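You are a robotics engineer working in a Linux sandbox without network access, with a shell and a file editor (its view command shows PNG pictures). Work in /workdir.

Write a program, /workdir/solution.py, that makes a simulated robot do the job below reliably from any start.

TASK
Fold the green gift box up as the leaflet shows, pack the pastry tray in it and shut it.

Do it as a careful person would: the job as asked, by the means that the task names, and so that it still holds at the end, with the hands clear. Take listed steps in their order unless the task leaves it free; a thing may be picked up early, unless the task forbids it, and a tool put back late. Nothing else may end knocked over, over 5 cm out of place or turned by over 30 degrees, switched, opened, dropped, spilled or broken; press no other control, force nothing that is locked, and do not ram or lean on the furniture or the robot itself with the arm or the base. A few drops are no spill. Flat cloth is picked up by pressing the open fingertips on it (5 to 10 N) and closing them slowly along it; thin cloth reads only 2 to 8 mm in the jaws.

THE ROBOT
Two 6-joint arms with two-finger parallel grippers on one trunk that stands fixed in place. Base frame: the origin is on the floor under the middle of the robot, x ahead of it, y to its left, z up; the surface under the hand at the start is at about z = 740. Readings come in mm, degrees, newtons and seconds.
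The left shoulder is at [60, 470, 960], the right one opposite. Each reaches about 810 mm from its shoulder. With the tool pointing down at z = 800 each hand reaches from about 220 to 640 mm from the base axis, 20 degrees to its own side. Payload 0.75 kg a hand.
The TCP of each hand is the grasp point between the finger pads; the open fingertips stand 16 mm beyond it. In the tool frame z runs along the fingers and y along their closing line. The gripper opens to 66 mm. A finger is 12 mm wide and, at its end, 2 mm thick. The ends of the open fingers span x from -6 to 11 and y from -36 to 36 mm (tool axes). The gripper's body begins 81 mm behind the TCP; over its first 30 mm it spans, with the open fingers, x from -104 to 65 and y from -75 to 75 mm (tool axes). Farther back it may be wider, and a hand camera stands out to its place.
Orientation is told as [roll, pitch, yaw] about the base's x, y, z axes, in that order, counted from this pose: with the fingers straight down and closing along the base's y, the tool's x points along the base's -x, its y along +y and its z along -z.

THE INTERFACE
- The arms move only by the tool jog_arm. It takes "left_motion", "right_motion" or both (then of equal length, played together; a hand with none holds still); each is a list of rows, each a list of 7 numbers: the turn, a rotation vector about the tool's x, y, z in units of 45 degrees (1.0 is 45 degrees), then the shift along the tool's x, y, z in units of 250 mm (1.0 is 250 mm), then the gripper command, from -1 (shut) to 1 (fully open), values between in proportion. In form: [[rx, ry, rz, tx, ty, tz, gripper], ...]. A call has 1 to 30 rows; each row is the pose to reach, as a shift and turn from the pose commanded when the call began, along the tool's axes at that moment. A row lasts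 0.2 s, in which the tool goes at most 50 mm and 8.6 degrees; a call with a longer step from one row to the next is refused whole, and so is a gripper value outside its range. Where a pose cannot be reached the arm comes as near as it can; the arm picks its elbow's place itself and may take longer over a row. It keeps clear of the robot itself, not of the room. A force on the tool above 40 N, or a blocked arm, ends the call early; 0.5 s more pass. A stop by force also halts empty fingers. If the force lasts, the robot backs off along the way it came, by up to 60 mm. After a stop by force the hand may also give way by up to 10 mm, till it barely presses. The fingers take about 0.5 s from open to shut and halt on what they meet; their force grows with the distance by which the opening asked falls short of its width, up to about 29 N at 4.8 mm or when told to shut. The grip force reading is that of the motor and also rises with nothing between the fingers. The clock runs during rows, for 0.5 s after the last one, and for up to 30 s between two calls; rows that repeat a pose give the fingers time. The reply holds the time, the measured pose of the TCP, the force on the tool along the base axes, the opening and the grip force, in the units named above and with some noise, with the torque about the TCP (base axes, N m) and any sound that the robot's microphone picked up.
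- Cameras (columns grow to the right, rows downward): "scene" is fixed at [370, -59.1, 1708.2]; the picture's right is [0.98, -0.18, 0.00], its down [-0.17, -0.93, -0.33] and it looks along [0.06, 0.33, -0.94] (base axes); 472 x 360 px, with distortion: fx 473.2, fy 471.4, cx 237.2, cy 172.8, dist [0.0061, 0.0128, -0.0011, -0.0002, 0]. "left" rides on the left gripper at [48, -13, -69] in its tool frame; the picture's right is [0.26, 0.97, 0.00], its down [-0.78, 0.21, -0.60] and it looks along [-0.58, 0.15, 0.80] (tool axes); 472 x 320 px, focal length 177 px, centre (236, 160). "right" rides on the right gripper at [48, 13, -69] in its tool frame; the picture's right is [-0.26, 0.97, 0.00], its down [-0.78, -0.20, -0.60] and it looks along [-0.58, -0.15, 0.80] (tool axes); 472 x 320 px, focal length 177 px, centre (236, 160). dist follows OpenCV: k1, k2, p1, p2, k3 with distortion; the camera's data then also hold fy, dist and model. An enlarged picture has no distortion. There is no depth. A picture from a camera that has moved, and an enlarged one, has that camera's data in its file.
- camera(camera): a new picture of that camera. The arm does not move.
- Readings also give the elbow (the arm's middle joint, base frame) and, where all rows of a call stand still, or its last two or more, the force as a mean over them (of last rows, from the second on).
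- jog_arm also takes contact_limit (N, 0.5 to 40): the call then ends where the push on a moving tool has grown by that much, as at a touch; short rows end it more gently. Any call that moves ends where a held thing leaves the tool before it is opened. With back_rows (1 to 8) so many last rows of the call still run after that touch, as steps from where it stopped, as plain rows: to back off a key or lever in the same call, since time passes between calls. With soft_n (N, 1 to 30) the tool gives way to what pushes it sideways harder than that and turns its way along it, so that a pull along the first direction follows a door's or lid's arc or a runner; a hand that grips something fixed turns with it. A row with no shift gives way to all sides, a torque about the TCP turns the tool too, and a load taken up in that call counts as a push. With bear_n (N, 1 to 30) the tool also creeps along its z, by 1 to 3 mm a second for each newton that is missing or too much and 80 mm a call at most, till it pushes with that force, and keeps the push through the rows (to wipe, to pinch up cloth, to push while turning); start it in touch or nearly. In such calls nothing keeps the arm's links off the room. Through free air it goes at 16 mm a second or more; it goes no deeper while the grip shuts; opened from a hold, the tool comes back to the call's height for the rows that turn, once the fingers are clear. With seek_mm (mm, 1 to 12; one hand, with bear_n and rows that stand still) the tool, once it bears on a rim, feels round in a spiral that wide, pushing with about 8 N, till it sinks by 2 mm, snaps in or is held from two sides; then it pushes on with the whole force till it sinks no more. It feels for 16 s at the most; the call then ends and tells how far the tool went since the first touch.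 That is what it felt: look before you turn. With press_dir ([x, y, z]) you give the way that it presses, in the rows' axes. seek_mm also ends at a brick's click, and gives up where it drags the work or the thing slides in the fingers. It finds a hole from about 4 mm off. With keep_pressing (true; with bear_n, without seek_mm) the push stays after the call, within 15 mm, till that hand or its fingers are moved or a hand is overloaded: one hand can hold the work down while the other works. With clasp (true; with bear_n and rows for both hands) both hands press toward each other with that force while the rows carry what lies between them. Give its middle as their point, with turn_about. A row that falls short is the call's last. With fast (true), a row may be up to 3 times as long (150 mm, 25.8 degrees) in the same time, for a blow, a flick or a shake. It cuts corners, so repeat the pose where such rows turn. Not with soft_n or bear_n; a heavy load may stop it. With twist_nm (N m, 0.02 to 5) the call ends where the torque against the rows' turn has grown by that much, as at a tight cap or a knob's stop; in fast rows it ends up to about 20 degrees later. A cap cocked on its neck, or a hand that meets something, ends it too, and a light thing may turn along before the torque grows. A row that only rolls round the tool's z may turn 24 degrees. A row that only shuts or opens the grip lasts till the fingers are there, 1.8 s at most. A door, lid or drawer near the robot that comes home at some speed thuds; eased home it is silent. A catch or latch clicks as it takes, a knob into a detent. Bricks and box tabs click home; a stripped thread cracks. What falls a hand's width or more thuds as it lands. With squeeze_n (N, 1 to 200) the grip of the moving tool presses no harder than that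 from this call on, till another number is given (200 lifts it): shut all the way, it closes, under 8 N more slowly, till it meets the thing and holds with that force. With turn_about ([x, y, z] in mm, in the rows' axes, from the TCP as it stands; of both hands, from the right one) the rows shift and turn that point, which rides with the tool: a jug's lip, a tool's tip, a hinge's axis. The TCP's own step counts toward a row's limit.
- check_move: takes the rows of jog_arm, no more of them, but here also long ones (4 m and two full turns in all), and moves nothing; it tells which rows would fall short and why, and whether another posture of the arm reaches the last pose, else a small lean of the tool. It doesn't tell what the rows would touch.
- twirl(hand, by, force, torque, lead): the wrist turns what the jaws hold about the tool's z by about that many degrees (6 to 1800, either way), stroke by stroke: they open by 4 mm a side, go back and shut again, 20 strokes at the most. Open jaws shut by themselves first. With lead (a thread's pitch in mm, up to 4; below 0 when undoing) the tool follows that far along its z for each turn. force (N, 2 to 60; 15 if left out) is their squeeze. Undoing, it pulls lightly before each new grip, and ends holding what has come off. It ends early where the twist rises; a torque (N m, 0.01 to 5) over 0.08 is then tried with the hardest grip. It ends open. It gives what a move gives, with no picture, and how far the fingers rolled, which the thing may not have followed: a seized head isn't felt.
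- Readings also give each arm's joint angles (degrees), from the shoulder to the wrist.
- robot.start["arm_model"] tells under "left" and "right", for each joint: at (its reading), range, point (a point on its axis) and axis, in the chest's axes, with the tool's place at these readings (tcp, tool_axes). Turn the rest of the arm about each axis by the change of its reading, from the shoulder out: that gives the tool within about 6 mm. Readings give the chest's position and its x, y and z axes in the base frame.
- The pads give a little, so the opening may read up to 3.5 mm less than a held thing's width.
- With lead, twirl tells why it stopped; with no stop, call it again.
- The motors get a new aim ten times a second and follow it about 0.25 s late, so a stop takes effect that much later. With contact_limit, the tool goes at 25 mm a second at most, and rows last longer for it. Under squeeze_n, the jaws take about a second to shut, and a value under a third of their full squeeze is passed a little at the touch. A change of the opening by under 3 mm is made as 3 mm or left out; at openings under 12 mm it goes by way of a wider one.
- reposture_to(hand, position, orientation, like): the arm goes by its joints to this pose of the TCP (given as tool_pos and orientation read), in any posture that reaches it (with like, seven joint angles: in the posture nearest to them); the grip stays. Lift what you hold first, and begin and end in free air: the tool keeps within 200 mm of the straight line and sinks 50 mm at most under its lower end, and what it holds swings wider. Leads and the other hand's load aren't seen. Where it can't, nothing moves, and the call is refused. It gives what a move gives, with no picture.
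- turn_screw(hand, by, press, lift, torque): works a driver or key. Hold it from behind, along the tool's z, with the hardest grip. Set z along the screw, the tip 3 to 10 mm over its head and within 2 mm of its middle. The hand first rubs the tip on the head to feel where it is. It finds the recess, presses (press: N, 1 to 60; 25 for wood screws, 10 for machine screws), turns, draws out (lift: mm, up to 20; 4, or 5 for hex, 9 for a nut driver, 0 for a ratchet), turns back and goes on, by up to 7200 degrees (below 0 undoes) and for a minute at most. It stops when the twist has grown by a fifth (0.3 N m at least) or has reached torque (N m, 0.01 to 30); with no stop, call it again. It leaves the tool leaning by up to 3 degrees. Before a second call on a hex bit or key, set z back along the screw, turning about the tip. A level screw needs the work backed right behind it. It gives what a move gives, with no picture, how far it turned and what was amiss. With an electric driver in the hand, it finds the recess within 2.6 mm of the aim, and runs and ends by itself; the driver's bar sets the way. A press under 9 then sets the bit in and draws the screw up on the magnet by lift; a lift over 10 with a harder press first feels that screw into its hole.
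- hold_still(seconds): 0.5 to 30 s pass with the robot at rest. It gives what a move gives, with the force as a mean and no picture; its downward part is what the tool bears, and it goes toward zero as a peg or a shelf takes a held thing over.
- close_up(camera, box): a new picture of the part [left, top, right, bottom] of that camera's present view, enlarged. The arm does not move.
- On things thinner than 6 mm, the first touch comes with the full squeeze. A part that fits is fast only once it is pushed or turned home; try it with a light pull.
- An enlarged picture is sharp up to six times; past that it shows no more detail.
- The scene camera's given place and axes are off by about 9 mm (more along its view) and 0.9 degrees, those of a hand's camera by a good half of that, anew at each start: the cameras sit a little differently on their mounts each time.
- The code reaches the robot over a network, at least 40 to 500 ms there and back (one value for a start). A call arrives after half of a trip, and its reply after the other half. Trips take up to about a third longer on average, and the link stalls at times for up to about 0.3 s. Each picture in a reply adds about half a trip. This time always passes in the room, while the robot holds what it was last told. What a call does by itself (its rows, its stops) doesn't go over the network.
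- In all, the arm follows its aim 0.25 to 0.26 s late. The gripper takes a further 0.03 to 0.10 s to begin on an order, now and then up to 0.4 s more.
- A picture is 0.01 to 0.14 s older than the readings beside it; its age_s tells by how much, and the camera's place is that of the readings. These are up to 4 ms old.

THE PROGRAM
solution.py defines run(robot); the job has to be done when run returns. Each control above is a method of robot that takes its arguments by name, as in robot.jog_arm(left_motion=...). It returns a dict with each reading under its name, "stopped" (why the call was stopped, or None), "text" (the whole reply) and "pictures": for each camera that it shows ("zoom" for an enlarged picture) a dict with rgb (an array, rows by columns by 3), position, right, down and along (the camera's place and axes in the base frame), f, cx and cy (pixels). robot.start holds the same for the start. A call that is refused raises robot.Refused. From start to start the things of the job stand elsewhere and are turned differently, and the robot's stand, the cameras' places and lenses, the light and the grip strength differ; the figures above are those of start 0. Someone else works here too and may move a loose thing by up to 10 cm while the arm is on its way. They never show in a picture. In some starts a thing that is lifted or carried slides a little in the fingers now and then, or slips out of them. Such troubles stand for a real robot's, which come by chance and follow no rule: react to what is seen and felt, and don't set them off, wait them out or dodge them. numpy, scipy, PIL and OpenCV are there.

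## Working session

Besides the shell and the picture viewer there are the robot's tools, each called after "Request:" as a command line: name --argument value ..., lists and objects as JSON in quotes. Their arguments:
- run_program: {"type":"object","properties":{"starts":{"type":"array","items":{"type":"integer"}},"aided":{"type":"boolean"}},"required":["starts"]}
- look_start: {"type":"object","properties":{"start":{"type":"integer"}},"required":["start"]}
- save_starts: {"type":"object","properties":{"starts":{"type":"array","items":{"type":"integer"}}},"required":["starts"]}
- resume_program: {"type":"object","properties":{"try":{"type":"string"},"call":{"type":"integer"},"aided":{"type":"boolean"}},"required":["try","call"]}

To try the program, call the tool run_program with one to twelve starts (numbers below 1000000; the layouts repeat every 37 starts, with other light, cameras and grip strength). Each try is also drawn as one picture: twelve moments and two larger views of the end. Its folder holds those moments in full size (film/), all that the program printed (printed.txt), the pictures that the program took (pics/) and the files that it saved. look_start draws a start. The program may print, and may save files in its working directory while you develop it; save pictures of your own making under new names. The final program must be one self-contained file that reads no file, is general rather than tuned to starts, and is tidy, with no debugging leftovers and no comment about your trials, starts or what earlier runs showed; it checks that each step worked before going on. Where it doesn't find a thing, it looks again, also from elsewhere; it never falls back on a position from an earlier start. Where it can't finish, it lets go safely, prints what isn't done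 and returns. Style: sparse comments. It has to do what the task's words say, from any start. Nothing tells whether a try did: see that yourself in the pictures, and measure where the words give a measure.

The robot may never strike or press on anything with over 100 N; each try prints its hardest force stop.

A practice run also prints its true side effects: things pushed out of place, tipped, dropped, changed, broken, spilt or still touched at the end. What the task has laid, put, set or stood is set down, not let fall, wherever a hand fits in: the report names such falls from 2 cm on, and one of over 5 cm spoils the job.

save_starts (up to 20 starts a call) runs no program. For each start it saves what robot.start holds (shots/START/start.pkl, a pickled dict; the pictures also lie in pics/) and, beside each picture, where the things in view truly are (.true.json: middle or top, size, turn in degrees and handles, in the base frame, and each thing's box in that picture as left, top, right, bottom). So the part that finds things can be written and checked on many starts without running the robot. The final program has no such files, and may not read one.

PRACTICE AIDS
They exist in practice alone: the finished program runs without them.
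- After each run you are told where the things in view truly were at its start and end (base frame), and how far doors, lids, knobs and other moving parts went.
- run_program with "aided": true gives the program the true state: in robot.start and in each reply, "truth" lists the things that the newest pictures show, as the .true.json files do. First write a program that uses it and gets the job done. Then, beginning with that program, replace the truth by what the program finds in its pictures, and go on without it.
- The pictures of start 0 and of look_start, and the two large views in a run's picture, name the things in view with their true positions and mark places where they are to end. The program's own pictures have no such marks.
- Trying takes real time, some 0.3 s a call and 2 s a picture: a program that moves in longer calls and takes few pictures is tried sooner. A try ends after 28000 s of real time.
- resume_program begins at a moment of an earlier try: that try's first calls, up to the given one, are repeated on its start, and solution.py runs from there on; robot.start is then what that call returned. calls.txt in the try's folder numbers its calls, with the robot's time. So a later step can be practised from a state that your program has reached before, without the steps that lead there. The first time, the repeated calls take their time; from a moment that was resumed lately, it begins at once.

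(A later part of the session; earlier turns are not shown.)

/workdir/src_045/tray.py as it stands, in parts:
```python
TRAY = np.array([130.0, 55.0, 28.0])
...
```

Request:
run_program --starts '[0,5,10]' --aided true

```text
start 0: the program ran to its end; ended at 371 s after 201 calls; force stops 0; side effects: none; picture: runs/046_start0/film.png
truly, at the start (base frame, mm): green gift box middle [371.0, 242.0, 741.0], turned -116.0 degrees; pastry tray middle [541.0, -13.0, 754.0], turned -152.0 degrees; green gift box inside top [375.0, 240.0, 743.0], turned -116.0 degrees; green gift box right inner wall middle [294.0, 83.0, 741.0], turned to -0.0 degrees (shut 90.0, open 0.0); green gift box right back ear middle [394.0, 112.0, 741.0], turned to 0.0 degrees (shut 90.0, open 0.0); green gift box right wall top middle [307.0, 110.0, 741.0], turned to -0.0 degrees (shut 90.0, open 0.0); green gift box right lid wing middle [470.0, 86.0, 741.0], turned to 0.0 degrees (shut 90.0, open 0.0); green gift box right outer wall middle [321.0, 137.0, 741.0], turned to -0.0 degrees (shut 90.0, open 0.0); green gift box left front ear middle [348.0, 372.0, 741.0], turned to -0.0 degrees (shut 90.0, open 0.0); green gift box left outer wall middle [422.0, 346.0, 741.0], turned to -0.0 degrees (shut 90.0, open 0.0); green gift box left wall top middle [435.0, 374.0, 741.0], turned to -0.0 degrees (shut 90.0, open 0.0); green gift box right front ear middle [255.0, 179.0, 741.0], turned to -0.0 degrees (shut 90.0, open 0.0); green gift box left inner wall middle [448.0, 401.0, 741.0], turned to -0.0 degrees (shut 90.0, open 0.0); green gift box front wall middle [300.0, 276.0, 741.0], turned to 0.0 degrees (shut 90.0, open 0.0); green gift box back wall middle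 [443.0, 207.0, 741.0], turned to -0.0 degrees (shut 90.0, open 0.0); green gift box lid middle [512.0, 174.0, 741.0], turned to -0.0 degrees (shut 90.0, open 0.0)
truly, at the end (base frame, mm): green gift box middle [390.0, 5.0, 742.0], turned 2.0 degrees; pastry tray middle [482.0, -327.0, 754.0], turned -90.0 degrees; green gift box inside top [390.0, 9.0, 743.0], turned 2.0 degrees; green gift box tuck flap middle [383.0, 235.0, 742.0], turned to 0.3 degrees (shut 90.0, open 0.0); green gift box left lid wing middle [288.0, 159.0, 742.0], turned to -0.0 degrees (shut 90.0, open 0.0); green gift box lid middle [385.0, 161.0, 742.0], turned to 0.0 degrees (shut 90.0, open 0.0); green gift box right lid wing middle [482.0, 165.0, 742.0], turned to 0.2 degrees (shut 90.0, open 0.0); green gift box left front ear middle [285.0, -76.0, 742.0], turned to 0.2 degrees (shut 90.0, open 0.0); green gift box front wall middle [392.0, -74.0, 742.0], turned to 0.3 degrees (shut 90.0, open 0.0); green gift box back wall middle [387.0, 84.0, 742.0], turned to -0.0 degrees (shut 90.0, open 0.0); green gift box left back ear middle [280.0, 79.0, 742.0], turned to 0.2 degrees (shut 90.0, open 0.0)
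truly, parts that move: green gift box right inner wall turns from 90 (shut) to 0 (open) degrees: -0 at the start, -0 to 0.2 on the way, 0.1 at the end; green gift box right back ear turns from 90 (shut) to 0 (open) degrees: 0 at the start, 0 to 0.1 on the way, 0.1 at the end; green gift box right wall top turns from 90 (shut) to 0 (open) degrees: -0 at the start, -0.1 to -0 on the way, -0.1 at the end; green gift box right lid wing turns from 90 (shut) to 0 (open) degrees: 0 at the start, 0 to 0.2 on the way, 0.2 at the end; green gift box right outer wall turns from 90 (shut) to 0 (open) degrees: -0 at the start, -0 to 0.1 on the way, 0 at the end; green gift box left front ear turns from 90 (shut) to 0 (open) degrees: -0 at the start, -0 to 0.2 on the way, 0.2 at the end; green gift box left outer wall turns from 90 (shut) to 0 (open) degrees: -0 at the start, -0 to 0.1 on the way, 0 at the end; green gift box left wall top turns from 90 (shut) to 0 (open) degrees: -0 at the start, -0 to -0 on the way, -0 at the end
Trying again: the tray is not between the fingers
Trying again: the left hand cannot reach [365. 154. 797.]
Trying again: the left hand cannot reach [364. 154. 797.]
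Trying again: the left hand cannot reach [364. 153. 797.]
Trying again: the left hand cannot reach [363. 153. 797.]
Trying again: the left hand cannot reach [363. 153. 797.]

start 5: the program ran to its end; ended at 543 s after 307 calls; force stops 1, the hardest at 40 N; side effects: none; picture: runs/046_start5/film.png
truly, at the start (base frame, mm): green gift box middle [323.0, 24.0, 741.0], turned -82.0 degrees; pastry tray middle [472.0, -222.0, 754.0], turned -6.0 degrees; green gift box inside top [327.0, 25.0, 743.0], turned -82.0 degrees; green gift box left outer wall middle [306.0, 139.0, 741.0], turned to -0.0 degrees (shut 90.0, open 0.0); green gift box left wall top middle [302.0, 170.0, 741.0], turned to -0.0 degrees (shut 90.0, open 0.0); green gift box right inner wall middle [348.0, -151.0, 741.0], turned to -0.0 degrees (shut 90.0, open 0.0); green gift box left back ear middle [384.0, 142.0, 741.0], turned to 0.0 degrees (shut 90.0, open 0.0); green gift box left inner wall middle [297.0, 199.0, 741.0], turned to -0.0 degrees (shut 90.0, open 0.0); green gift box right wall top middle [344.0, -121.0, 741.0], turned to -0.0 degrees (shut 90.0, open 0.0); green gift box left front ear middle [230.0, 119.0, 741.0], turned to -0.0 degrees (shut 90.0, open 0.0); green gift box back wall middle [401.0, 36.0, 741.0], turned to -0.0 degrees (shut 90.0, open 0.0); green gift box right outer wall middle [339.0, -90.0, 741.0], turned to -0.0 degrees (shut 90.0, open 0.0); green gift box left lid wing middle [464.0, 143.0, 741.0], turned to 0.0 degrees (shut 90.0, open 0.0); green gift box front wall middle [245.0, 13.0, 741.0], turned to 0.0 degrees (shut 90.0, open 0.0); green gift box right front ear middle [261.0, -93.0, 741.0], turned to -0.0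 degrees (shut 90.0, open 0.0); green gift box right back ear middle [415.0, -71.0, 741.0], turned to 0.0 degrees (shut 90.0, open 0.0)
truly, at the end (base frame, mm): green gift box middle [389.0, 0.0, 741.0], turned 92.0 degrees; pastry tray middle [492.0, -325.0, 754.0], turned 91.0 degrees; green gift box inside top [385.0, 0.0, 743.0], turned 92.0 degrees; green gift box left inner wall middle [394.0, -176.0, 742.0], turned to -0.0 degrees (shut 90.0, open 0.0); green gift box right inner wall middle [384.0, 177.0, 742.0], turned to 0.1 degrees (shut 90.0, open 0.0); green gift box left lid wing middle [304.0, -99.0, 833.0], turned to -0.0 degrees (shut 90.0, open 0.0); green gift box left wall top middle [393.0, -146.0, 742.0], turned to -0.0 degrees (shut 90.0, open 0.0); green gift box right lid wing middle [298.0, 95.0, 833.0], turned to 0.3 degrees (shut 90.0, open 0.0); green gift box right wall top middle [385.0, 147.0, 742.0], turned to -0.1 degrees (shut 90.0, open 0.0); green gift box left outer wall middle [392.0, -116.0, 742.0], turned to 0.0 degrees (shut 90.0, open 0.0); green gift box left back ear middle [362.0, -86.0, 768.0], turned to 89.4 degrees (shut 90.0, open 0.0); green gift box right outer wall middle [386.0, 116.0, 742.0], turned to 0.1 degrees (shut 90.0, open 0.0); green gift box left front ear middle [420.0, -89.0, 767.0], turned to 77.5 degrees (shut 90.0, open 0.0); green gift box right back ear middle [357.0, 86.0, 768.0], turned to 85.7 degrees (shut 90.0, open 0.0); green gift box right front ear middle [415.0, 92.0, 767.0], turned to 74.0 degrees (shut 90.0, open 0.0); green gift box tuck flap middle [250.0, -4.0, 885.0], turned to -0.8 degrees (shut 90.0, open 0.0)
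truly, parts that move: green gift box left outer wall turns from 90 (shut) to 0 (open) degrees: -0 at the start, -0 to 0.2 on the way, 0 at the end; green gift box left wall top turns from 90 (shut) to 0 (open) degrees: -0 at the start, -0 to -0 on the way, -0 at the end; green gift box right inner wall turns from 90 (shut) to 0 (open) degrees: -0 at the start, -0 to 0.5 on the way, 0.1 at the end; green gift box left back ear turns from 90 (shut) to 0 (open) degrees: 0 at the start, -71 to 89.4 on the way, 89.4 at the end; green gift box left inner wall turns from 90 (shut) to 0 (open) degrees: -0 at the start, -0 to -0 on the way, -0 at the end; green gift box right wall top turns from 90 (shut) to 0 (open) degrees: -0 at the start, -0.4 to 0.7 on the way, -0.1 at the end; green gift box left front ear turns from 90 (shut) to 0 (open) degrees: -0 at the start, -74.5 to 155.3 on the way, 77.5 at the end; green gift box back wall turns from 90 (shut) to 0 (open) degrees: -0 at the start, -0.3 to 158.7 on the way, 88.8 at the end
Trying again: the right hand cannot reach [ 317. -156.  847.]
Trying again: the front panel stands at only 79 degrees
Trying again: stopped in row 8 (right hand): the force on the tool passed its limit at 40 N (the readings are from after the stop); the commanded pose is now the measured one
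Trying again: the holding hand is not on the box
Trying again: the holding hand is not on the box
Trying again: the holding hand is not on the box
Trying again: the holding hand is not on the box

start 10: the program ran to its end; ended at 730 s after 415 calls; force stops 0; side effects: none; picture: runs/046_start10/film.png
truly, at the start (base frame, mm): green gift box middle [319.0, 105.0, 741.0], turned -55.0 degrees; pastry tray middle [324.0, -139.0, 754.0], turned -107.0 degrees; green gift box inside top [322.0, 108.0, 743.0], turned -55.0 degrees; green gift box right front ear middle [318.0, -27.0, 741.0], turned to -0.0 degrees (shut 90.0, open 0.0); green gift box left lid wing middle [391.0, 275.0, 741.0], turned to 0.0 degrees (shut 90.0, open 0.0); green gift box right inner wall middle [422.0, -39.0, 741.0], turned to -0.0 degrees (shut 90.0, open 0.0); green gift box right wall top middle [404.0, -14.0, 741.0], turned to -0.0 degrees (shut 90.0, open 0.0); green gift box right outer wall middle [387.0, 11.0, 741.0], turned to -0.0 degrees (shut 90.0, open 0.0); green gift box lid middle [447.0, 196.0, 741.0], turned to -0.0 degrees (shut 90.0, open 0.0); green gift box tuck flap middle [507.0, 239.0, 741.0], turned to -0.0 degrees (shut 90.0, open 0.0); green gift box left back ear middle [320.0, 238.0, 741.0], turned to 0.0 degrees (shut 90.0, open 0.0); green gift box back wall middle [384.0, 151.0, 741.0], turned to -0.0 degrees (shut 90.0, open 0.0); green gift box front wall middle [255.0, 60.0, 741.0], turned to 0.0 degrees (shut 90.0, open 0.0); green gift box right back ear middle [445.0, 63.0, 741.0], turned to 0.0 degrees (shut 90.0, open 0.0); green gift box left outer wall middle [252.0, 200.0, 741.0], turned to -0.0 degrees (shut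 90.0, open 0.0); green gift box left wall top middle [234.0, 225.0, 741.0], turned to -0.0 degrees (shut 90.0, open 0.0)
truly, at the end (base frame, mm): green gift box middle [391.0, -4.0, 741.0], turned 92.0 degrees; pastry tray middle [393.0, -5.0, 757.0], turned -90.0 degrees; green gift box inside top [387.0, -5.0, 743.0], turned 92.0 degrees; green gift box left wall top middle [394.0, -129.0, 786.0], turned to 45.8 degrees (shut 90.0, open 0.0); green gift box left lid wing middle [332.0, -82.0, 850.0], turned to 93.5 degrees (shut 90.0, open 0.0); green gift box right lid wing middle [310.0, 90.0, 840.0], turned to 0.1 degrees (shut 90.0, open 0.0); green gift box left inner wall middle [393.0, -106.0, 802.0], turned to 56.9 degrees (shut 90.0, open 0.0); green gift box left outer wall middle [394.0, -111.0, 762.0], turned to 47.8 degrees (shut 90.0, open 0.0); green gift box left back ear middle [364.0, -92.0, 767.0], turned to 86.3 degrees (shut 90.0, open 0.0); green gift box right wall top middle [388.0, 81.0, 796.0], turned to 93.1 degrees (shut 90.0, open 0.0); green gift box left front ear middle [422.0, -89.0, 768.0], turned to 88.5 degrees (shut 90.0, open 0.0); green gift box right outer wall middle [388.0, 84.0, 769.0], turned to 89.5 degrees (shut 90.0, open 0.0); green gift box right inner wall middle [388.0, 77.0, 769.0], turned to 86.2 degrees (shut 90.0, open 0.0); green gift box tuck flap middle [276.0, -8.0, 903.0], turned to 4.8 degrees (shut 90.0, open 0.0); green gift box lid middle [313.0, -7.0, 839.0], turned to -32.1 degrees (shut 90.0, open 0.0)
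truly, parts that move: green gift box right front ear turns from 90 (shut) to 0 (open) degrees: -0 at the start, -53.1 to 152.2 on the way, 89.4 at the end; green gift box left lid wing turns from 90 (shut) to 0 (open) degrees: 0 at the start, 0 to 159.6 on the way, 93.5 at the end; green gift box right inner wall turns from 90 (shut) to 0 (open) degrees: -0 at the start, -0 to 109.8 on the way, 86.2 at the end; green gift box right wall top turns from 90 (shut) to 0 (open) degrees: -0 at the start, -0.1 to 98.8 on the way, 93.1 at the end; green gift box right outer wall turns from 90 (shut) to 0 (open) degrees: -0 at the start, -0 to 90.4 on the way, 89.5 at the end; green gift box lid turns from 90 (shut) to 0 (open) degrees: -0 at the start, -83.6 to 10 on the way, -32.1 at the end; green gift box tuck flap turns from 90 (shut) to 0 (open) degrees: -0 at the start, -4.5 to 16.4 on the way, 4.8 at the end; green gift box left back ear turns from 90 (shut) to 0 (open) degrees: 0 at the start, -61 to 90 on the way, 86.3 at the end
Trying again: the box is not as it was expected
Trying again: the right wall did not click home
Trying again: the tray is not between the fingers
Trying again: the left wing panel stands at only 70 degrees
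Trying again: the box is not as it was expected
Trying again: the box is not as it was expected
Trying again: the box is not as it was expected
Trying again: the box is not as it was expected
```

```bash
cd /workdir && ./sm 3
```

```text
046_start0: [1 the tray is not between the fingers] [2 the left hand cannot reach [365. 154. 797.]] [2 the left hand cannot reach [364. 154. 797.]] [2 the left hand cannot reach [364. 153. 797.]] [2 the left hand cannot reach [363. 153. 797.]] [2 the left hand cannot reach [363. 153. 797.]] GAVE UP
046_start10: [8 the box is not as it was expected] [8 the right wall did not click home] [9 the tray is not between the fingers] [10 the left wing panel stands at only 70 degrees] [10 the box is not as it was expected] [10 the box is not as it was expected] [10 the box is not as it was expected] [10 the box is not as it was expected] GAVE UP
046_start5: [0 the right hand cannot reach [ 317. -156.  847.]] [3 the front panel stands at only 79 degrees] [7 stopped in row 8 (right hand): the force on the tool passed ] [7 the holding hand is not on the box] [7 the holding hand is not on the box] [7 the holding hand is not on the box] [7 the holding hand is not on the box] GAVE UP
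```

```bash
cd /workdir && cat > lg <<'E'
#!/bin/bash
# lg RUNPATTERN [from] [to]
cd /workdir; for d in runs/${1:-$(ls runs | tail -1)}*; do echo "== $d"; sed -E 's/ (Lo|Ro|RFe|RBe|LFe|LBe|F|B)=(88|89|90)//g; s/ (Lt|Rt)=9[345]//g; s/ (Li|Ri)=(8[456]|90)//g; s/ (tuck|Lw|Rw|Lo|Ro|Li|Ri|Lt|Rt|[LR][FB]e|F|B|lid)=-?[01]\b//g; s/box ([0-9]+,-?[0-9]+),74[0-2] /\1 /; s/ t0 / /; s/\[ +/[/g; s/  +/ /g; s/\.[0-9]?([] ,])/\1/g' $d/log.txt | { [ -n "$TRAY" ] && cat || sed -E 's/ ?tray [-0-9]+,[-0-9]+,[0-9]+ y[-0-9]+( t[0-9]+)?//'; } | grep -v '^ *[~^]*$' | awk -v a=${2:-0} -v b=${3:-99999} '{if ($1+0>0) t=$1+0; if (t>=a && t<=b) print}' | cut -c1-220; done
E
ls -la --time-style=full-iso runs/046*/log.txt | cut -c30-; TRAY=1 ./lg 046_start0 0 190
```

```text
8 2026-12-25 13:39:37.329895417 +0000 runs/046_start0/log.txt
0 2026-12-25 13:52:20.557927608 +0000 runs/046_start10/log.txt
5 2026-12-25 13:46:06.353911825 +0000 runs/046_start5/log.txt
== runs/046_start0
## 0 find the box t=0
 4 located | 371,242 y-26 tray 541,-13,754 y-152 t0 | est 371,242 y-26 
 8 survey | 371,242 y-26 tray 541,-13,754 y-152 t0 | est 376,237 y-26 
 n 3 4 misfit 46.65701316862029
 14 survey | 371,242 y-26 tray 541,-13,754 y-152 t0 | est 374,237 y-26 
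 n 6 8 misfit 45.48986527052345
## 1 clear the tray away t=14
 tray [542 -19 207] 0.8112579
 tray [538 -20 207] 0.7955563
 29 at tray r[259 -156 18] e[-1 1 3] F[-7 -17 3] w66 | 371,242 y-26 tray 447,-26,754 y-157 t0 
 35 gripped r[262 -154 18] e[1 4 3] F[0 4 1] w0 | 371,242 y-26 tray 447,-26,754 y-157 t0 
 ** FAILED the tray is not between the fingers
 45 located | 371,242 y-26 tray 447,-26,754 y-157 t0 | est 374,237 y-26 
 50 look 740 0.95 | 371,242 y-26 tray 447,-26,754 y-157 t0 | est 374,237 y-26 F=2
 tray [448 -32 203] 0.8067837
 tray [446 -30 203] 0.89025503
 71 at tray r[184 -207 17] e[2 0 2] F[-2 -7 2] w66 | 371,242 y-26 tray 447,-26,754 y-157 t0 
 74 gripped r[184 -207 16] e[2 0 1] F[1 5 2] w55 | 371,242 y-26 tray 447,-24,754 y-157 t0 
 81 set down r[344 -465 16] e[-0 -2 1] F[-3 -1 6] w55 | 371,242 y-26 tray 482,-327,754 y-90 t0 
## 2 lay the blank out t=89
 89 located | 371,242 y-26 tray 482,-327,754 y-90 t0 | est 374,237 y-26 F=2
 93 look 379 0.95 | 371,242 y-26 tray 482,-327,754 y-90 t0 | est 374,237 y-26 F=2
101 slid l[135 -203 3] e[4 11 0] F[-12 9 10] w0 | 381,29 y-25 tray 482,-327,754 y-90 t0 
107 located | 381,28 y-25 tray 482,-327,754 y-90 t0 | est 382,22 y-25 F=2
112 look 343 0.97 | 381,28 y-25 tray 482,-327,754 y-90 t0 | est 382,23 y-26 F=2
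123 slid l[-141 87 2] e[5 24 -3] F[6 13 9] w0 r[40 -89 -2] e[-8 -3 -5] F[-5 -10 7] w0 | 430,-46 y-3 tray 482,-327,754 y-90 t0 
129 located | 431,-46 y-2 tray 482,-327,754 y-90 t0 | est 432,-51 y-2 F=2
134 look 453 0.96 | 431,-46 y-2 tray 482,-327,754 y-90 t0 | est 432,-52 y-2 F=2
145 slid l[-159 202 2] e[5 13 -3] F[7 2 3] w0 r[123 55 -1] e[4 -11 -7] F[-8 -11 9] w0 | 400,56 y68 tray 482,-327,754 y-90 t0 
151 located | 399,52 y71 tray 482,-327,754 y-90 t0 | est 400,47 y70 F=2
156 look 337 0.79 | 399,52 y71 tray 482,-327,754 y-90 t0 | est 400,47 y70 F=2
164 slid l[69 145 0] e[20 -2 -2] F[17 8 17] w0 r[6 -165 -1] e[-9 -7 -7 ] F[-10 4 10] w0 | 395,36 y78 
170 located | 393,39 y78 | est 394,34 y77 F=2
175 look 339 0.83 | 393,39 y78 | est 394,34 y77 F=2
183 slid l[92 129 3] e[8 -8 0] F[9 2 12] w0 r[4 -163 -1] e[-4 -1 -7] F[0 -3 5] w0 | 392,8 y90 
189 located | 390,5 y92 | est 391,0 y91 F=2
```

```bash
cd /workdir && ./lg 046_start5 0 430
```

```text
== runs/046_start5
## 0 find the box t=0
 3 located | 323,24 y8 | est 311,5 y8 
 6 survey | 323,24 y8 | est 317,18 y7 
 n 3 4 misfit 1.8757426391029857
 ** FAILED the right hand cannot reach [317 -156 847]
 19 located | 323,24 y8 | est 317,18 y7 
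 24 look 703 0.93 | 323,24 y8 | est 317,18 y7 F=3 B=5 lid=-4 tuck=-7 LFe=4 LBe=2 Lo=2 Li=3 RFe=2 RBe=4 Rw=2 Ri=4
 36 located | 323,24 y8 | est 317,18 y7 F=3 B=5 lid=-4 tuck=-7 LFe=4 LBe=2 Lo=2 Li=3 RFe=2 RBe=4 Rw=2 Ri=4
 40 survey | 323,24 y8 | est 315,20 y7 F=3 B=5 lid=-4 tuck=-7 LFe=4 LBe=2 Lo=2 Li=3 RFe=2 RBe=4 Rw=2 Ri=4
 n 6 8 misfit 3.9636990590930092
 45 survey | 323,24 y8 | est 317,18 y7 F=3 B=5 lid=-4 tuck=-7 LFe=4 LBe=2 Lo=2 Li=3 RFe=2 RBe=4 Rw=2 Ri=4
 n 9 12 misfit 4.778363997229145
## 1 clear the tray away t=46
 tray [463 -230 353] 0.80701685
 tray [464 -231 353] 0.83205205
 57 at tray r[114 -266 16] e[0 -0 1] F[2 1 3] w66 | 323,24 y8 
 60 gripped r[114 -266 15] e[0 -0 0] F[-3 -1 2] w55 | 323,24 y8 
 66 set down r[118 -368 19] e[0 -1 5] F[-3 0 10] w55 | 323,24 y8 
## 2 lay the blank out t=75
 74 located | 323,24 y8 | est 316,19 y7 F=3 B=5 lid=-4 tuck=-7 LFe=4 LBe=2 Lo=2 Li=3 RFe=2 RBe=4 Rw=2 Ri=4
 78 look 372 0.81 | 323,24 y8 | est 316,19 y7 F=3 B=5 lid=-4 tuck=-7 LFe=4 LBe=2 Lo=2 Li=3 RFe=2 RBe=4 Rw=2 Ri=4
 86 slid l[21 150 5] e[9 2 2] F[8 -2 5] w0 r[162 -40 8 ] e[4 -7 4] F[-12 -12 15] w0 | 363,33 y75
 92 located | 364,33 y76 | est 358,27 y75 F=3 B=5 lid=-4 tuck=-7 LFe=4 LBe=2 Lo=2 Li=3 RFe=2 RBe=4 Rw=2 Ri=4
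 97 look 354 0.87 | 364,33 y76 | est 358,27 y75 F=3 B=5 lid=-4 tuck=-7 LFe=4 LBe=2 Lo=2 Li=3 RFe=2 RBe=4 Rw=2 Ri=4
102 slid l[130 76 5] e[8 -7 2] F[1 -8 4] w0 r[19 -173 9] e[-5 -4 4] F[-14 7 13] w0 | 368,16 y87 
108 located | 368,15 y89 | est 361,9 y88 F=3 B=5 lid=-4 tuck=-7 LFe=4 LBe=2 Lo=2 Li=3 RFe=2 RBe=4 Rw=2 Ri=4
113 survey | 368,15 y89 | est 361,15 y87 F=3 B=5 lid=-4 tuck=-7 LFe=4 LBe=2 Lo=2 Li=3 RFe=2 RBe=4 Rw=2 Ri=4
 n 12 16 misfit 6.368196102999049
119 survey | 368,15 y89 | est 360,13 y87 F=3 B=5 lid=-4 tuck=-7 LFe=4 LBe=2 Lo=2 Li=3 RFe=2 RBe=4 Rw=2 Ri=4
 n 15 20 misfit 5.091759130163296
126 survey | 368,15 y89 | est 365,11 y87 F=3 B=5 lid=-4 tuck=-7 LFe=4 LBe=2 Lo=2 Li=3 RFe=2 RBe=4 Rw=2 Ri=4
 n 18 24 misfit 6.317427283230373
## 3 raise the front wall t=126
133 look 367 0.92 | 368,15 y89 | est 364,11 y87 F=3 B=5 lid=-4 tuck=-7 LFe=4 LBe=2 Lo=2 Li=3 RFe=2 RBe=4 Rw=2 Ri=4
138 holding l[13 -29 7] e[-2 -1 4] F[4 3 17] w0 | 369,14 y89 
142 bearing r[-74 -31 12] e[-0 -3 6] F[-24 11 14] w66 | 369,14 y89 
144 pried r[-69 -33 30] e[-8 -5 -11] F[-13 1 -6] w66 | 371,15 y89 F=20
147 look 378 0.91 | 371,16 y90 F=5 | est 366,11 y88 F=10 B=5 lid=-4 tuck=-7 LFe=4 LBe=2 Lo=2 Li=3 RFe=2 RBe=4 Rw=2 Ri=4
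162 held 158 157 r[-12 -29 21] e[-0 -1 0] F[-14 6 15] w0 | 377,21 y92 RFe=-74 LFe=-74 F=160
165 look 279 0.66 | 377,21 y92 RFe=-41 LFe=-41 F=93 | est 372,16 y90 F=79 B=5 lid=-4 tuck=-7 LFe=-20 LBe=2 Lo=2 Li=3 RFe=-24 RBe=4 Rw=2 Ri=4
 ** FAILED the front panel stands at only 79 degrees
179 located | 377,20 y92 LFe=-41 | est 372,15 y91 F=79 B=5 lid=-4 tuck=-7 LFe=-20 LBe=2 Lo=2 Li=3 RFe=-24 RBe=4 Rw=2 Ri=4
184 look 699 0.92 | 377,20 y92 RFe=-41 LFe=-41 F=93 | est 373,16 y90 F=101 B=-2 lid=4 tuck=-5 LFe=-20 Lo=-4 RFe=-43 RBe=3 Rw=3 Ro=-2 Ri=3
195 look 266 0.79 | 377,20 y92 RFe=-41 LFe=-41 F=93 | est 374,17 y91 F=101 B=-2 lid=4 tuck=-5 LFe=-20 Lo=-4 RFe=-43 RBe=3 Rw=3 Ro=-2 Ri=3
200 holding l[15 -30 7] e[-0 -2 4] F[7 5 21] w0 | 378,19 y92 RFe=-41 LFe=-41 F=93
202 look 281 0.72 | 378,19 y92 RFe=-41 LFe=-41 F=93 | est 373,15 y90 F=94 B=-2 lid=4 tuck=-5 LFe=-20 Lo=-4 RFe=-43 RBe=3 Rw=3 Ro=-2 Ri=3
214 held 153 154 r[-12 -24 24] e[1 3 -0 ] F[-12 6 11] w0 | 378,19 y92 RFe=-74 LFe=-74 F=160
217 look 253 0.61 | 378,19 y92 RFe=-42 LFe=-42 F=95 | est 374,14 y90 F=84 B=-2 lid=4 tuck=-5 LFe=-20 Lo=-4 RFe=-22 RBe=3 Rw=3 Ro=-2 Ri=3
## 4 raise the back wall t=221
223 look 310 0.70 | 378,19 y92 LFe=-42 F=95 | est 374,14 y90 F=84 B=-2 lid=4 tuck=-5 LFe=-20 Lo=-4 RFe=-22 RBe=3 Rw=3 Ro=-2 Ri=3
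227 holding r[154 5 11] e[4 5 6] F[-1 0 14] w0 | 378,19 y92 F=95
231 bearing l[220 -2 8] e[-2 -2 1] F[12 4 6] w66 | 378,18 y92 F=95
233 pried l[212 -3 34] e[4 -3 -1] F[12 1 -5] w66 | 377,17 y92 F=95 tuck=32
241 look 357 0.78 | 378,18 y92 RFe=-42 LFe=-42 F=95 tuck=10 | est 374,13 y90 F=84 B=-2 lid=4 tuck=12 LFe=-20 Lo=-4 RFe=-22 RBe=3 Rw=3 Ro=-2 Ri=3
245 holding r[-8 -1 9] e[2 -1 6 ] F[4 -3 16] w0 | 379,18 y92 RFe=-41 LFe=-41 F=80 tuck=10
245 look 350 0.86 | 379,18 y92 RFe=-41 LFe=-41 F=80 tuck=10 | est 375,13 y90 F=84 B=-2 lid=4 tuck=8 LFe=-20 Lo=-4 RFe=-22 RBe=3 Rw=3 Ro=-2 Ri=3
251 tuck pinched l[216 0 68] e[-1 0 0] F[-3 -3 1] w2 | 379,17 y92 RFe=-41 LFe=-41 F=80 B=12 lid=10 tuck=17
258 look 302 0.70 | 379,17 y92 RFe=-40 LFe=-41 F=80 B=25 lid=12 tuck=2 | est 375,13 y90 F=84 B=27 lid=10 tuck=7 LFe=-20 Lo=-4 RFe=-22 RBe=3 Rw=3 Ro=-2 Ri=3
264 pinched l[167 -2 78] e[-0 -2 2] F[3 7 4] w2 | 379,17 y92 RFe=-40 LFe=-41 F=80 B=25 lid=12 tuck=2
276 held 163 157 l[23 -5 104] e[-2 -5 7] F[7 2 13] w2 | 380,15 y92 RFe=-40 RBe=-71 LFe=-40 LBe=-71 F=80 B=159 lid=-88 tuck=-2
282 look 324 0.64 | 380,15 y92 RFe=-40 RBe=-39 LFe=-40 LBe=-39 F=80 lid=-39 | est 376,11 y90 F=84 B=86 lid=-35 LFe=-20 LBe=-38 Lo=-4 RFe=-22 RBe=-25 Rw=3 Ro=-2 Ri=3
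## 5 fold the right ears t=290
292 look 243 0.70 | 379,13 y92 RFe=-40 LFe=-40 LBe=-39 F=80 lid=-39 | est 375,9 y90 F=84 B=86 lid=-35 LFe=-20 LBe=-38 Lo=-4 RFe=-22 RBe=-25 Rw=3 Ro=-2 Ri=3
301 turned r[-54 -56 41] e[0 -1 5] F[-12 11 2] w2 | box 386,1,743 y181 t2 RFe=-40 RBe=-39 LFe=-40 LBe=-39 B=86 lid=-40
306 located | 386,1 y181 RFe=-40 RBe=-39 LFe=-40 LBe=-39 | est 382,-3 y180 F=84 B=86 lid=-35 LFe=-20 LBe=-38 Lo=-4 RFe=-22 RBe=-25 Rw=3 Ro=-2 Ri=3
310 look 174 0.55 | 386,1 y181 RFe=-40 LFe=-40 B=85 lid=-40 | est 381,-3 y180 F=84 B=86 lid=-35 LFe=-20 LBe=-38 Lo=-4 RFe=-22 RBe=-25 Rw=3 Ro=-2 Ri=3
315 holding r[-11 38 9] e[0 -1 6 ] F[1 1 18] w0 | 386,2 y181 RFe=-40 LFe=-40 LBe=-39 B=85 lid=-40
322 swept l[-31 -55 14] e[-3 1 3] F[6 -7 3] w0 | 386,2 y181 RFe=155 LFe=-40 LBe=-39 F=85 B=85 lid=-40
334 swept l[28 -53 13] e[0 2 3] F[6 -6 4] w0 | 386,2 y181 RFe=112 LFe=-40 LBe=-39 F=93 B=83 lid=-40
336 look 270 0.73 | 386,2 y181 RFe=87 LFe=-40 LBe=-39 F=87 B=83 lid=-40 | est 382,-2 y180 F=87 B=83 lid=-41 LFe=-20 LBe=-38 Lo=-4 RFe=85 RBe=85 Rw=3 Ro=-2 Ri=3
## 6 fold the left ears t=340
342 look 217 0.74 | 386,2 y181 RFe=87 RBe=86 LFe=-40 F=87 B=83 lid=-41 | est 382,-1 y180 F=87 B=83 lid=-41 LFe=-20 LBe=-38 Lo=-4 RFe=85 RBe=85 Rw=3 Ro=-2 Ri=3
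347 holding l[-12 -38 7] e[-0 1 4] F[-3 2 18] w0 | 389,1 y182 RFe=78 RBe=86 LFe=-40 F=87 B=82 lid=-41
354 swept r[-30 54 13] e[-3 -1 3] F[7 7 3] w0 | 389,1 y182 RFe=74 RBe=86 LFe=155 F=86 B=82 lid=-41
366 swept r[30 53 15 ] e[1 -2 4] F[7 6 3] w0 | 389,1 y182 RFe=74 RBe=86 LFe=102 F=91 B=83 lid=-43
368 look 346 0.74 | 389,1 y182 RFe=74 RBe=86 LFe=78 B=83 lid=-43 | est 385,-2 y180 B=82 lid=-41 LFe=85 LBe=85 Lo=-4 RFe=85 RBe=85 Rw=3 Ro=-2 Ri=3
## 7 lock the left wall t=372
374 look 231 0.78 | 388,2 y182 RFe=74 RBe=86 LFe=78 B=83 lid=-43 | est 384,-1 y180 B=82 lid=-41 LFe=85 LBe=85 Lo=-4 RFe=85 RBe=85 Rw=3 Ro=-2 Ri=3
379 holding l[-11 -27 7] e[0 0 4] F[4 -5 20] w0 | 389,1 y182 RFe=74 RBe=86 LFe=78 B=83 lid=-43
387 squared r[-5 69 51] e[-5 -0 0] F[0 1 6] w38 | 389,1 y182 RFe=74 RBe=86 LFe=78 F=93 lid=-43
 !! stopped in row 8 (right hand): the force on the tool passed its limit at 40 N (the reading []
 ** FAILED stopped in row 8 (right hand): the force on the tool passed its limit at 40 N (the readings are from after the stop); the commanded pose is now the me
410 located | 389,0 y182 RFe=74 RBe=86 LFe=78 | est 385,-3 y180 B=82 lid=-41 LFe=85 LBe=85 Lo=-4 RFe=85 RBe=85 Rw=3 Ro=-2 Ri=3
415 look 687 0.94 | 389,0 y182 RFe=74 RBe=86 LFe=78 lid=-43 | est 385,-3 y180 F=93 B=86 lid=-39 LFe=85 LBe=85 Lw=6 Lo=2 RFe=85 RBe=85 Rw=2 Ro=-2 Ri=3
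425 look 330 0.92 | 389,0 y182 RFe=74 RBe=86 LFe=78 F=93 lid=-43 | est 385,-3 y180 F=93 B=86 lid=-39 LFe=85 LBe=85 Lw=6 Lo=2 RFe=85 RBe=85 Rw=2 Ro=-2 Ri=3
430 holding l[-17 -23 15] e[-5 4 12] F[-1 1 4] w0 | 389,0 y182 RFe=74 RBe=86 LFe=78 F=93 lid=-43
 ** FAILED the holding hand is not on the box
```

```bash
cd /workdir && ./lg 046_start10 0 150 | grep -E "misfit|holding|bearing|pried|held|FAIL" | cut -c1-150; TRAY=1 ./lg 046_start10 290 600 | sed -E 's/ tray 48[0-9],-32[0-9],754 y[-0-9]+ t0//' | cut -c1-200; grep -A3 -B3 "^2[0-9][0-9] 39[0-9]\." runs/046_start5/calls.txt | cut -c1-100 | head -20
```

```text
 n 3 4 misfit 1.3337698291114015
 n 6 8 misfit 1.2965161560148875
 n 9 12 misfit 1.3065980535860313
 n 12 16 misfit 1.3484733936002269
 n 15 20 misfit 1.3549471209862505
 99 holding l[15 -28 1] e[-0 -0 -2] F[-1 -4 11] w0 | 336,16 y83 
103 bearing r[-74 -28 4] e[-0 -0 -1] F[-21 7 3] w66 | 336,17 y83 
106 pried r[-63 -30 33] e[-2 -2 -7] F[-12 1 -4] w66 | 338,19 y83 F=31
122 held 155 156 r[-9 -27 23] e[3 0 0] F[-6 3 10] w0 | 339,20 y84 RFe=-53 LFe=-53 F=153
136 holding r[150 5 3 ] e[0 5 -2] F[-4 1 13] w0 | 339,19 y84
139 bearing l[220 0 5] e[-1 0 -0] F[10 7 5] w66 | 338,19 y84
142 pried l[200 0 35] e[-8 0 0] F[6 -1 -9] w65 | 338,18 y83 tuck=10
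== runs/046_start10
293 squared r[-3 69 47 ] e[-3 -0 -4 ] F[0 0 2] w38 | 379,4 y180 RFe=78 RBe=84 LFe=85 LBe=85 B=82 lid=-40
302 bearing r[-17 170 5 ] e[0 0 -1] F[7 14 5] w66 | 379,4 y180 RFe=78 RBe=84 LFe=84 LBe=85 B=82 lid=-40
305 pried r[-16 142 50] e[1 -4 -1] F[0 3 -4] w66 | 379,5 y180 Lt=15 Li=43 Lo=3 RFe=78 RBe=84 LFe=84 LBe=85 B=82 lid=-40
309 look 357 0.97 | 379,5 y180 Lt=3 Li=18 RFe=78 RBe=84 LFe=84 LBe=85 B=82 lid=-40 | est 380,2 y179 B=82 lid=-40 tuck=5 LBe=85 Li=10 RFe=84 RBe=83
317 rolled r[-1 73 14] e[-1 1 -0] F[5 5 4] w35 | 379,5 y180 Lt=83 Li=65 RFe=78 RBe=84 B=83 lid=-40
322 pinched r[0 81 13] e[0 -3 0] F[5 6 5] w8 | 377,10 y180 Lt=73 Li=107 RFe=78 RBe=84 B=83
 !! ['heard: click']
325 borne r[1 83 2] e[1 1 -10] F[2 3 12] w10 | 377,9 y179 Lt=81 Li=99 RFe=78 RBe=84 B=86
330 look 224 0.66 | 379,23 y178 Lt=80 Li=99 RFe=78 RBe=84 | est 379,14 y178 B=87 lid=-39 tuck=5 Lo=96 RFe=84 RBe=83
334 look 234 0.71 | 379,23 y178 Lt=80 Li=99 RFe=78 RBe=84 lid=-41 tuck=4 | est 380,14 y178 B=86 lid=-38 tuck=5 Lo=96 RFe=84 RBe=83
## 8 lock the right wall t=335
338 look 271 0.65 | 379,23 y178 Lt=80 Li=99 RFe=78 lid=-41 | est 380,14 y178 B=86 lid=-38 tuck=5 Lo=96 RFe=84 RBe=83
343 holding r[-8 27 2] e[3 -0 -1] F[1 0 13] w0 | 379,23 y178 Lt=80 Li=99 RFe=78 RBe=84 lid=-41
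351 squared l[-2 -70 46] e[-2 -0 -4] F[1 -1 2] w38 | 379,23 y178 Lt=80 Li=99 RFe=78 RBe=84
360 bearing l[-19 -174 6] e[-1 -4 0] F[7 -14 7] w66 | 379,22 y178 Lt=80 Li=99 RFe=78 RBe=84 lid=-41
363 pried l[-19 -146 53] e[-1 2 -0] F[-1 -5 -2] w66 | 379,21 y178 Lt=80 Rt=18 Ri=40 Li=99 RFe=78 RBe=84
366 look 264 0.92 | 379,21 y178 Lt=80 Rt=2 Ri=15 Li=99 RFe=78 RBe=84 lid=-41 | est 382,19 y178 B=85 lid=-38 tuck=5 Lo=96 RFe=84 RBe=83 Ri=9
374 rolled l[-0 -71 15] e[-0 1 1] F[5 -5 4] w35 | 379,21 y178 Lt=80 Rt=99 Ri=46 Li=99
379 pinched l[1 -79 16] e[1 5 4 ] F[3 -3 8] w8 | 379,16 y179 Lt=80 Rt=70 Ri=110 Li=99
 !! ['heard: click']
382 borne l[3 -80 4] e[1 -1 -11] F[0 -1 8] w10 | 378,16 y179 Lt=80 Rt=82 Ri=99 Li=99
388 look 136 0.44 | 379,2 y179 Lt=80 Rt=81 Ri=98 Li=99 | est 382,5 y178 F=92 B=85 lid=-36 tuck=5 Lo=96 Ro=97
 ** FAILED the box is not as it was expected
401 located | 379,2 y179 Lt=80 Rt=81 Ri=98 Li=99 tuck=4 | est 382,0 y178 F=92 B=85 lid=-36 tuck=5 Lo=96 Ro=97
405 look 624 0.89 | 379,2 y179 Lt=80 Rt=81 Ri=98 Li=99 lid=-42 tuck=4 | est 381,-0 y178 B=87 lid=-39 tuck=4 Lw=2 Lo=96 Rw=3 Ri=45
414 look 223 0.74 | 379,2 y179 Lt=80 Rt=81 Ri=98 Li=99 lid=-42 tuck=4 | est 381,-0 y178 B=87 lid=-39 tuck=4 Lw=2 Lo=96 Rw=3 Ri=45
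419 holding r[-9 28 1] e[2 0 -1] F[0 0 13] w0 | 379,2 y179 Lt=80 Rt=81 Ri=98 Li=99 lid=-42
421 look 214 0.82 | 379,2 y179 Lt=80 Rt=81 Ri=98 Li=99 lid=-42 | est 381,-0 y178 B=87 lid=-39 tuck=4 Lw=2 Lo=96 Rw=3 Ri=47
429 rolled l[4 -73 11] e[4 -0 -3 ] F[6 -7 2] w35 | 379,2 y179 Lt=80 Rt=82 Ri=97 Li=99 lid=-42
433 pinched l[2 -83 9] e[2 1 -2] F[7 -8 3] w8 | box 380,1,743 y179 t1 tray 483,-327,754 y-90 Lt=47 Rt=88 Ri=93 Li=60 Lo=54 LBe=86 lid=-42
437 borne l[2 -85 1] e[0 -1 -8] F[1 -4 15] w10 | 379,2 y179 Lt=47 Rt=89 Ri=92 Li=59 Lo=52 LBe=86 lid=-42
442 look 238 0.62 | 381,-13 y179 Lt=49 Rt=90 Ri=89 Li=61 Lo=54 LBe=86 lid=-42 | est 380,-15 y178 lid=-41 tuck=4 Lw=2 Lo=96 Rw=3 Ro=92
447 pressed l[1 -84 55] e[1 -0 -1] F[3 -5 18] w0 | 381,-13 y179 Lt=49 Rt=92 Ri=87 Li=61 Lo=53 LBe=86
453 pressed l[1 -84 55] e[1 0 -1] F[-6 5 18] w0 | 381,-13 y179 Lt=49 Li=60 Lo=53 LBe=86
459 look 180 0.64 | 380,-11 y179 Lt=47 Li=58 Lo=51 LBe=86 tuck=4 | est 380,-13 y179 lid=-41 tuck=4 Lw=2 Lo=96 Rw=3 Ro=91
 ** FAILED the right wall did not click home
464 located | 380,-11 y179 Lt=47 Li=58 Lo=51 LBe=86 tuck=4 | est 380,-13 y179 lid=-41 tuck=4 Lw=2 Lo=96 Rw=3 Ro=91
468 look 541 0.82 | 380,-11 y179 Lt=47 Li=58 Lo=51 LBe=86 lid=-42 | est 382,-13 y179 F=91 B=87 lid=-39 tuck=4 Lw=2 Lo=96 Rw=4 Ri=56
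477 look 223 0.72 | 380,-11 y179 Lt=47 Li=58 Lo=51 LBe=86 lid=-42 | est 382,-13 y179 F=91 B=87 lid=-39 tuck=4 Lw=2 Lo=96 Rw=4 Ri=56
482 holding r[-9 28 2] e[2 0 -1] F[2 3 13] w0 | 380,-11 y179 Lt=46 Li=58 Lo=42 LBe=86 lid=-42
484 look 214 0.89 | 380,-11 y179 Lt=46 Li=58 Lo=42 LBe=86 lid=-42 | est 382,-13 y179 B=87 lid=-39 tuck=4 Lw=2 Lo=96 Rw=4 Ri=56
491 rolled l[3 -72 11] e[3 -0 -3] F[6 -8 3] w35 | 380,-12 y179 Lt=46 Li=57 Lo=42 LBe=86 lid=-42
496 pinched l[2 -82 10] e[2 1 -1] F[7 -9 2] w9 | 381,-13 y180 t1 tray 483,-327,754 y-90 Lt=46 Li=57 Lo=41 LBe=86
499 borne l[1 -83 8] e[-0 -0 -2] F[-1 1 20] w9 | 381,-13 y180 Lt=46 Li=57 Lo=41 LBe=86
504 look 322 0.84 | 382,-14 y179 Lt=46 Li=57 Lo=41 LBe=86 | est 383,-15 y179 lid=-39 tuck=4 Lw=2 Lo=96 Rw=4
510 pressed l[1 -84 55] e[1 -0 -1] F[-2 3 18] w0 | 382,-14 y179 Lt=46 Li=57 Lo=41 LBe=86
516 pressed l[1 -85 55] e[1 -0 -1] F[4 -5 19] w0 | 382,-13 y180 Lt=46 Li=57 Lo=41 LBe=86
521 look 228 0.91 | 382,-13 y180 Lt=46 Li=57 Lo=41 LBe=86 tuck=4 | est 383,-15 y179 lid=-40 tuck=4 Lw=2 Lo=96 Rw=4
## 9 pack the tray t=522
 tray [484 -327 270] 0.8027114
529 at tray r[-101 311 17] e[0 -0 2] F[-1 -1 3] w66 | 382,-13 y180 tray 401,-276,754 y-89 t0 Lt=46 Li=57 Lo=41 LBe=86 lid=-42 tuck=4
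535 gripped r[-98 313 14 ] e[2 1 -1 ] F[3 1 3] w0 | 382,-13 y180 tray 401,-276,754 y-89 t0 Lt=46 Li=57 Lo=41 LBe=86 lid=-42 tuck=4
 ** FAILED the tray is not between the fingers
544 located | 382,-13 y180 tray 401,-276,754 y-89 t0 Lt=46 Li=57 Lo=41 LBe=86 lid=-42 tuck=4 | est 383,-15 y179 lid=-40 tuck=4 Lw=2 Lo=96 Rw=4
549 look 577 0.88 | 382,-13 y180 tray 401,-276,754 y-89 t0 Lt=46 Li=57 Lo=41 LBe=86 lid=-42 tuck=4 | est 384,-15 y179 F=91 B=87 lid=-40 tuck=4 Lw=2 Lo=96 Rw=4
 tray [403 -278 271] 0.8025273
 tray [403 -277 272] 0.7917895
565 at tray r[-18 262 15] e[0 1 0] F[-2 0 3] w66 | 382,-13 y180 tray 401,-276,754 y-89 t0 Lt=46 Li=57 Lo=41 LBe=86 lid=-42 tuck=4
568 gripped r[-18 262 14] e[0 1 -0] F[1 1 4] w55 | 382,-13 y180 tray 401,-276,754 y-89 t0 Lt=46 Li=57 Lo=41 LBe=86 lid=-42 tuck=4
572 look 131 0.62 | 382,-10 y180 tray 381,-12,830 y-91 t1 Li=58 LBe=86 lid=-42 | est 384,-12 y179 F=91 B=87 lid=-39 tuck=4 Lw=2 Lo=96 Rw=4
 tray [382 -13 271 ] 0.5970725
572 over box -0 r[2 0 89] e[-0 -2 2] F[9 13 0] w55 | 382,-10 y180 tray 381,-12,830 y-91 t1 Li=58 LBe=86 lid=-42
577 set down r[2 0 17] e[-0 0 2] F[1 3 3] w55 | 382,-10 y180 tray 380,-10,757 y-91 t0 Lt=47 Li=58 Lo=50 LBe=86 lid=-42
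584 look 200 0.70 | 380,-11 y180 tray 379,-11,757 y-92 t0 Lt=46 Li=58 Lo=50 LBe=86 lid=-42 tuck=4 | est 383,-13 y179 F=91 B=87 lid=-41 tuck=6 Lw=2 Lo=96 Rw=4
 tray [381 -13 270] 0.57441276
## 10 fold the left wing t=585
589 look 281 0.64 | 380,-11 y180 tray 379,-11,757 y-92 t0 Lt=46 Li=58 LBe=86 lid=-42 tuck=4 | est 382,-13 y179 F=91 B=87 lid=-41 tuck=6 Lw=2 Lo=96 Rw=4
598 look 191 0.62 | 381,-10 y180 t1 tray 381,-10,758 y-92 t1 Lt=46 Li=57 Lo=50 LBe=86 lid=-20 tuck=4 | est 384,-12 y179 F=91 B=87 lid=-14 tuck=6 Lw=2 Lo=96 Rw=4
223 382.9 s jog_arm
224 387.0 s jog_arm
225 388.9 s jog_arm
226 392.2 s jog_arm
227 393.4 s jog_arm
228 395.6 s jog_arm
229 397.0 s jog_arm
230 399.0 s jog_arm
231 401.1 s jog_arm
232 403.0 s jog_arm
233 405.8 s jog_arm
```

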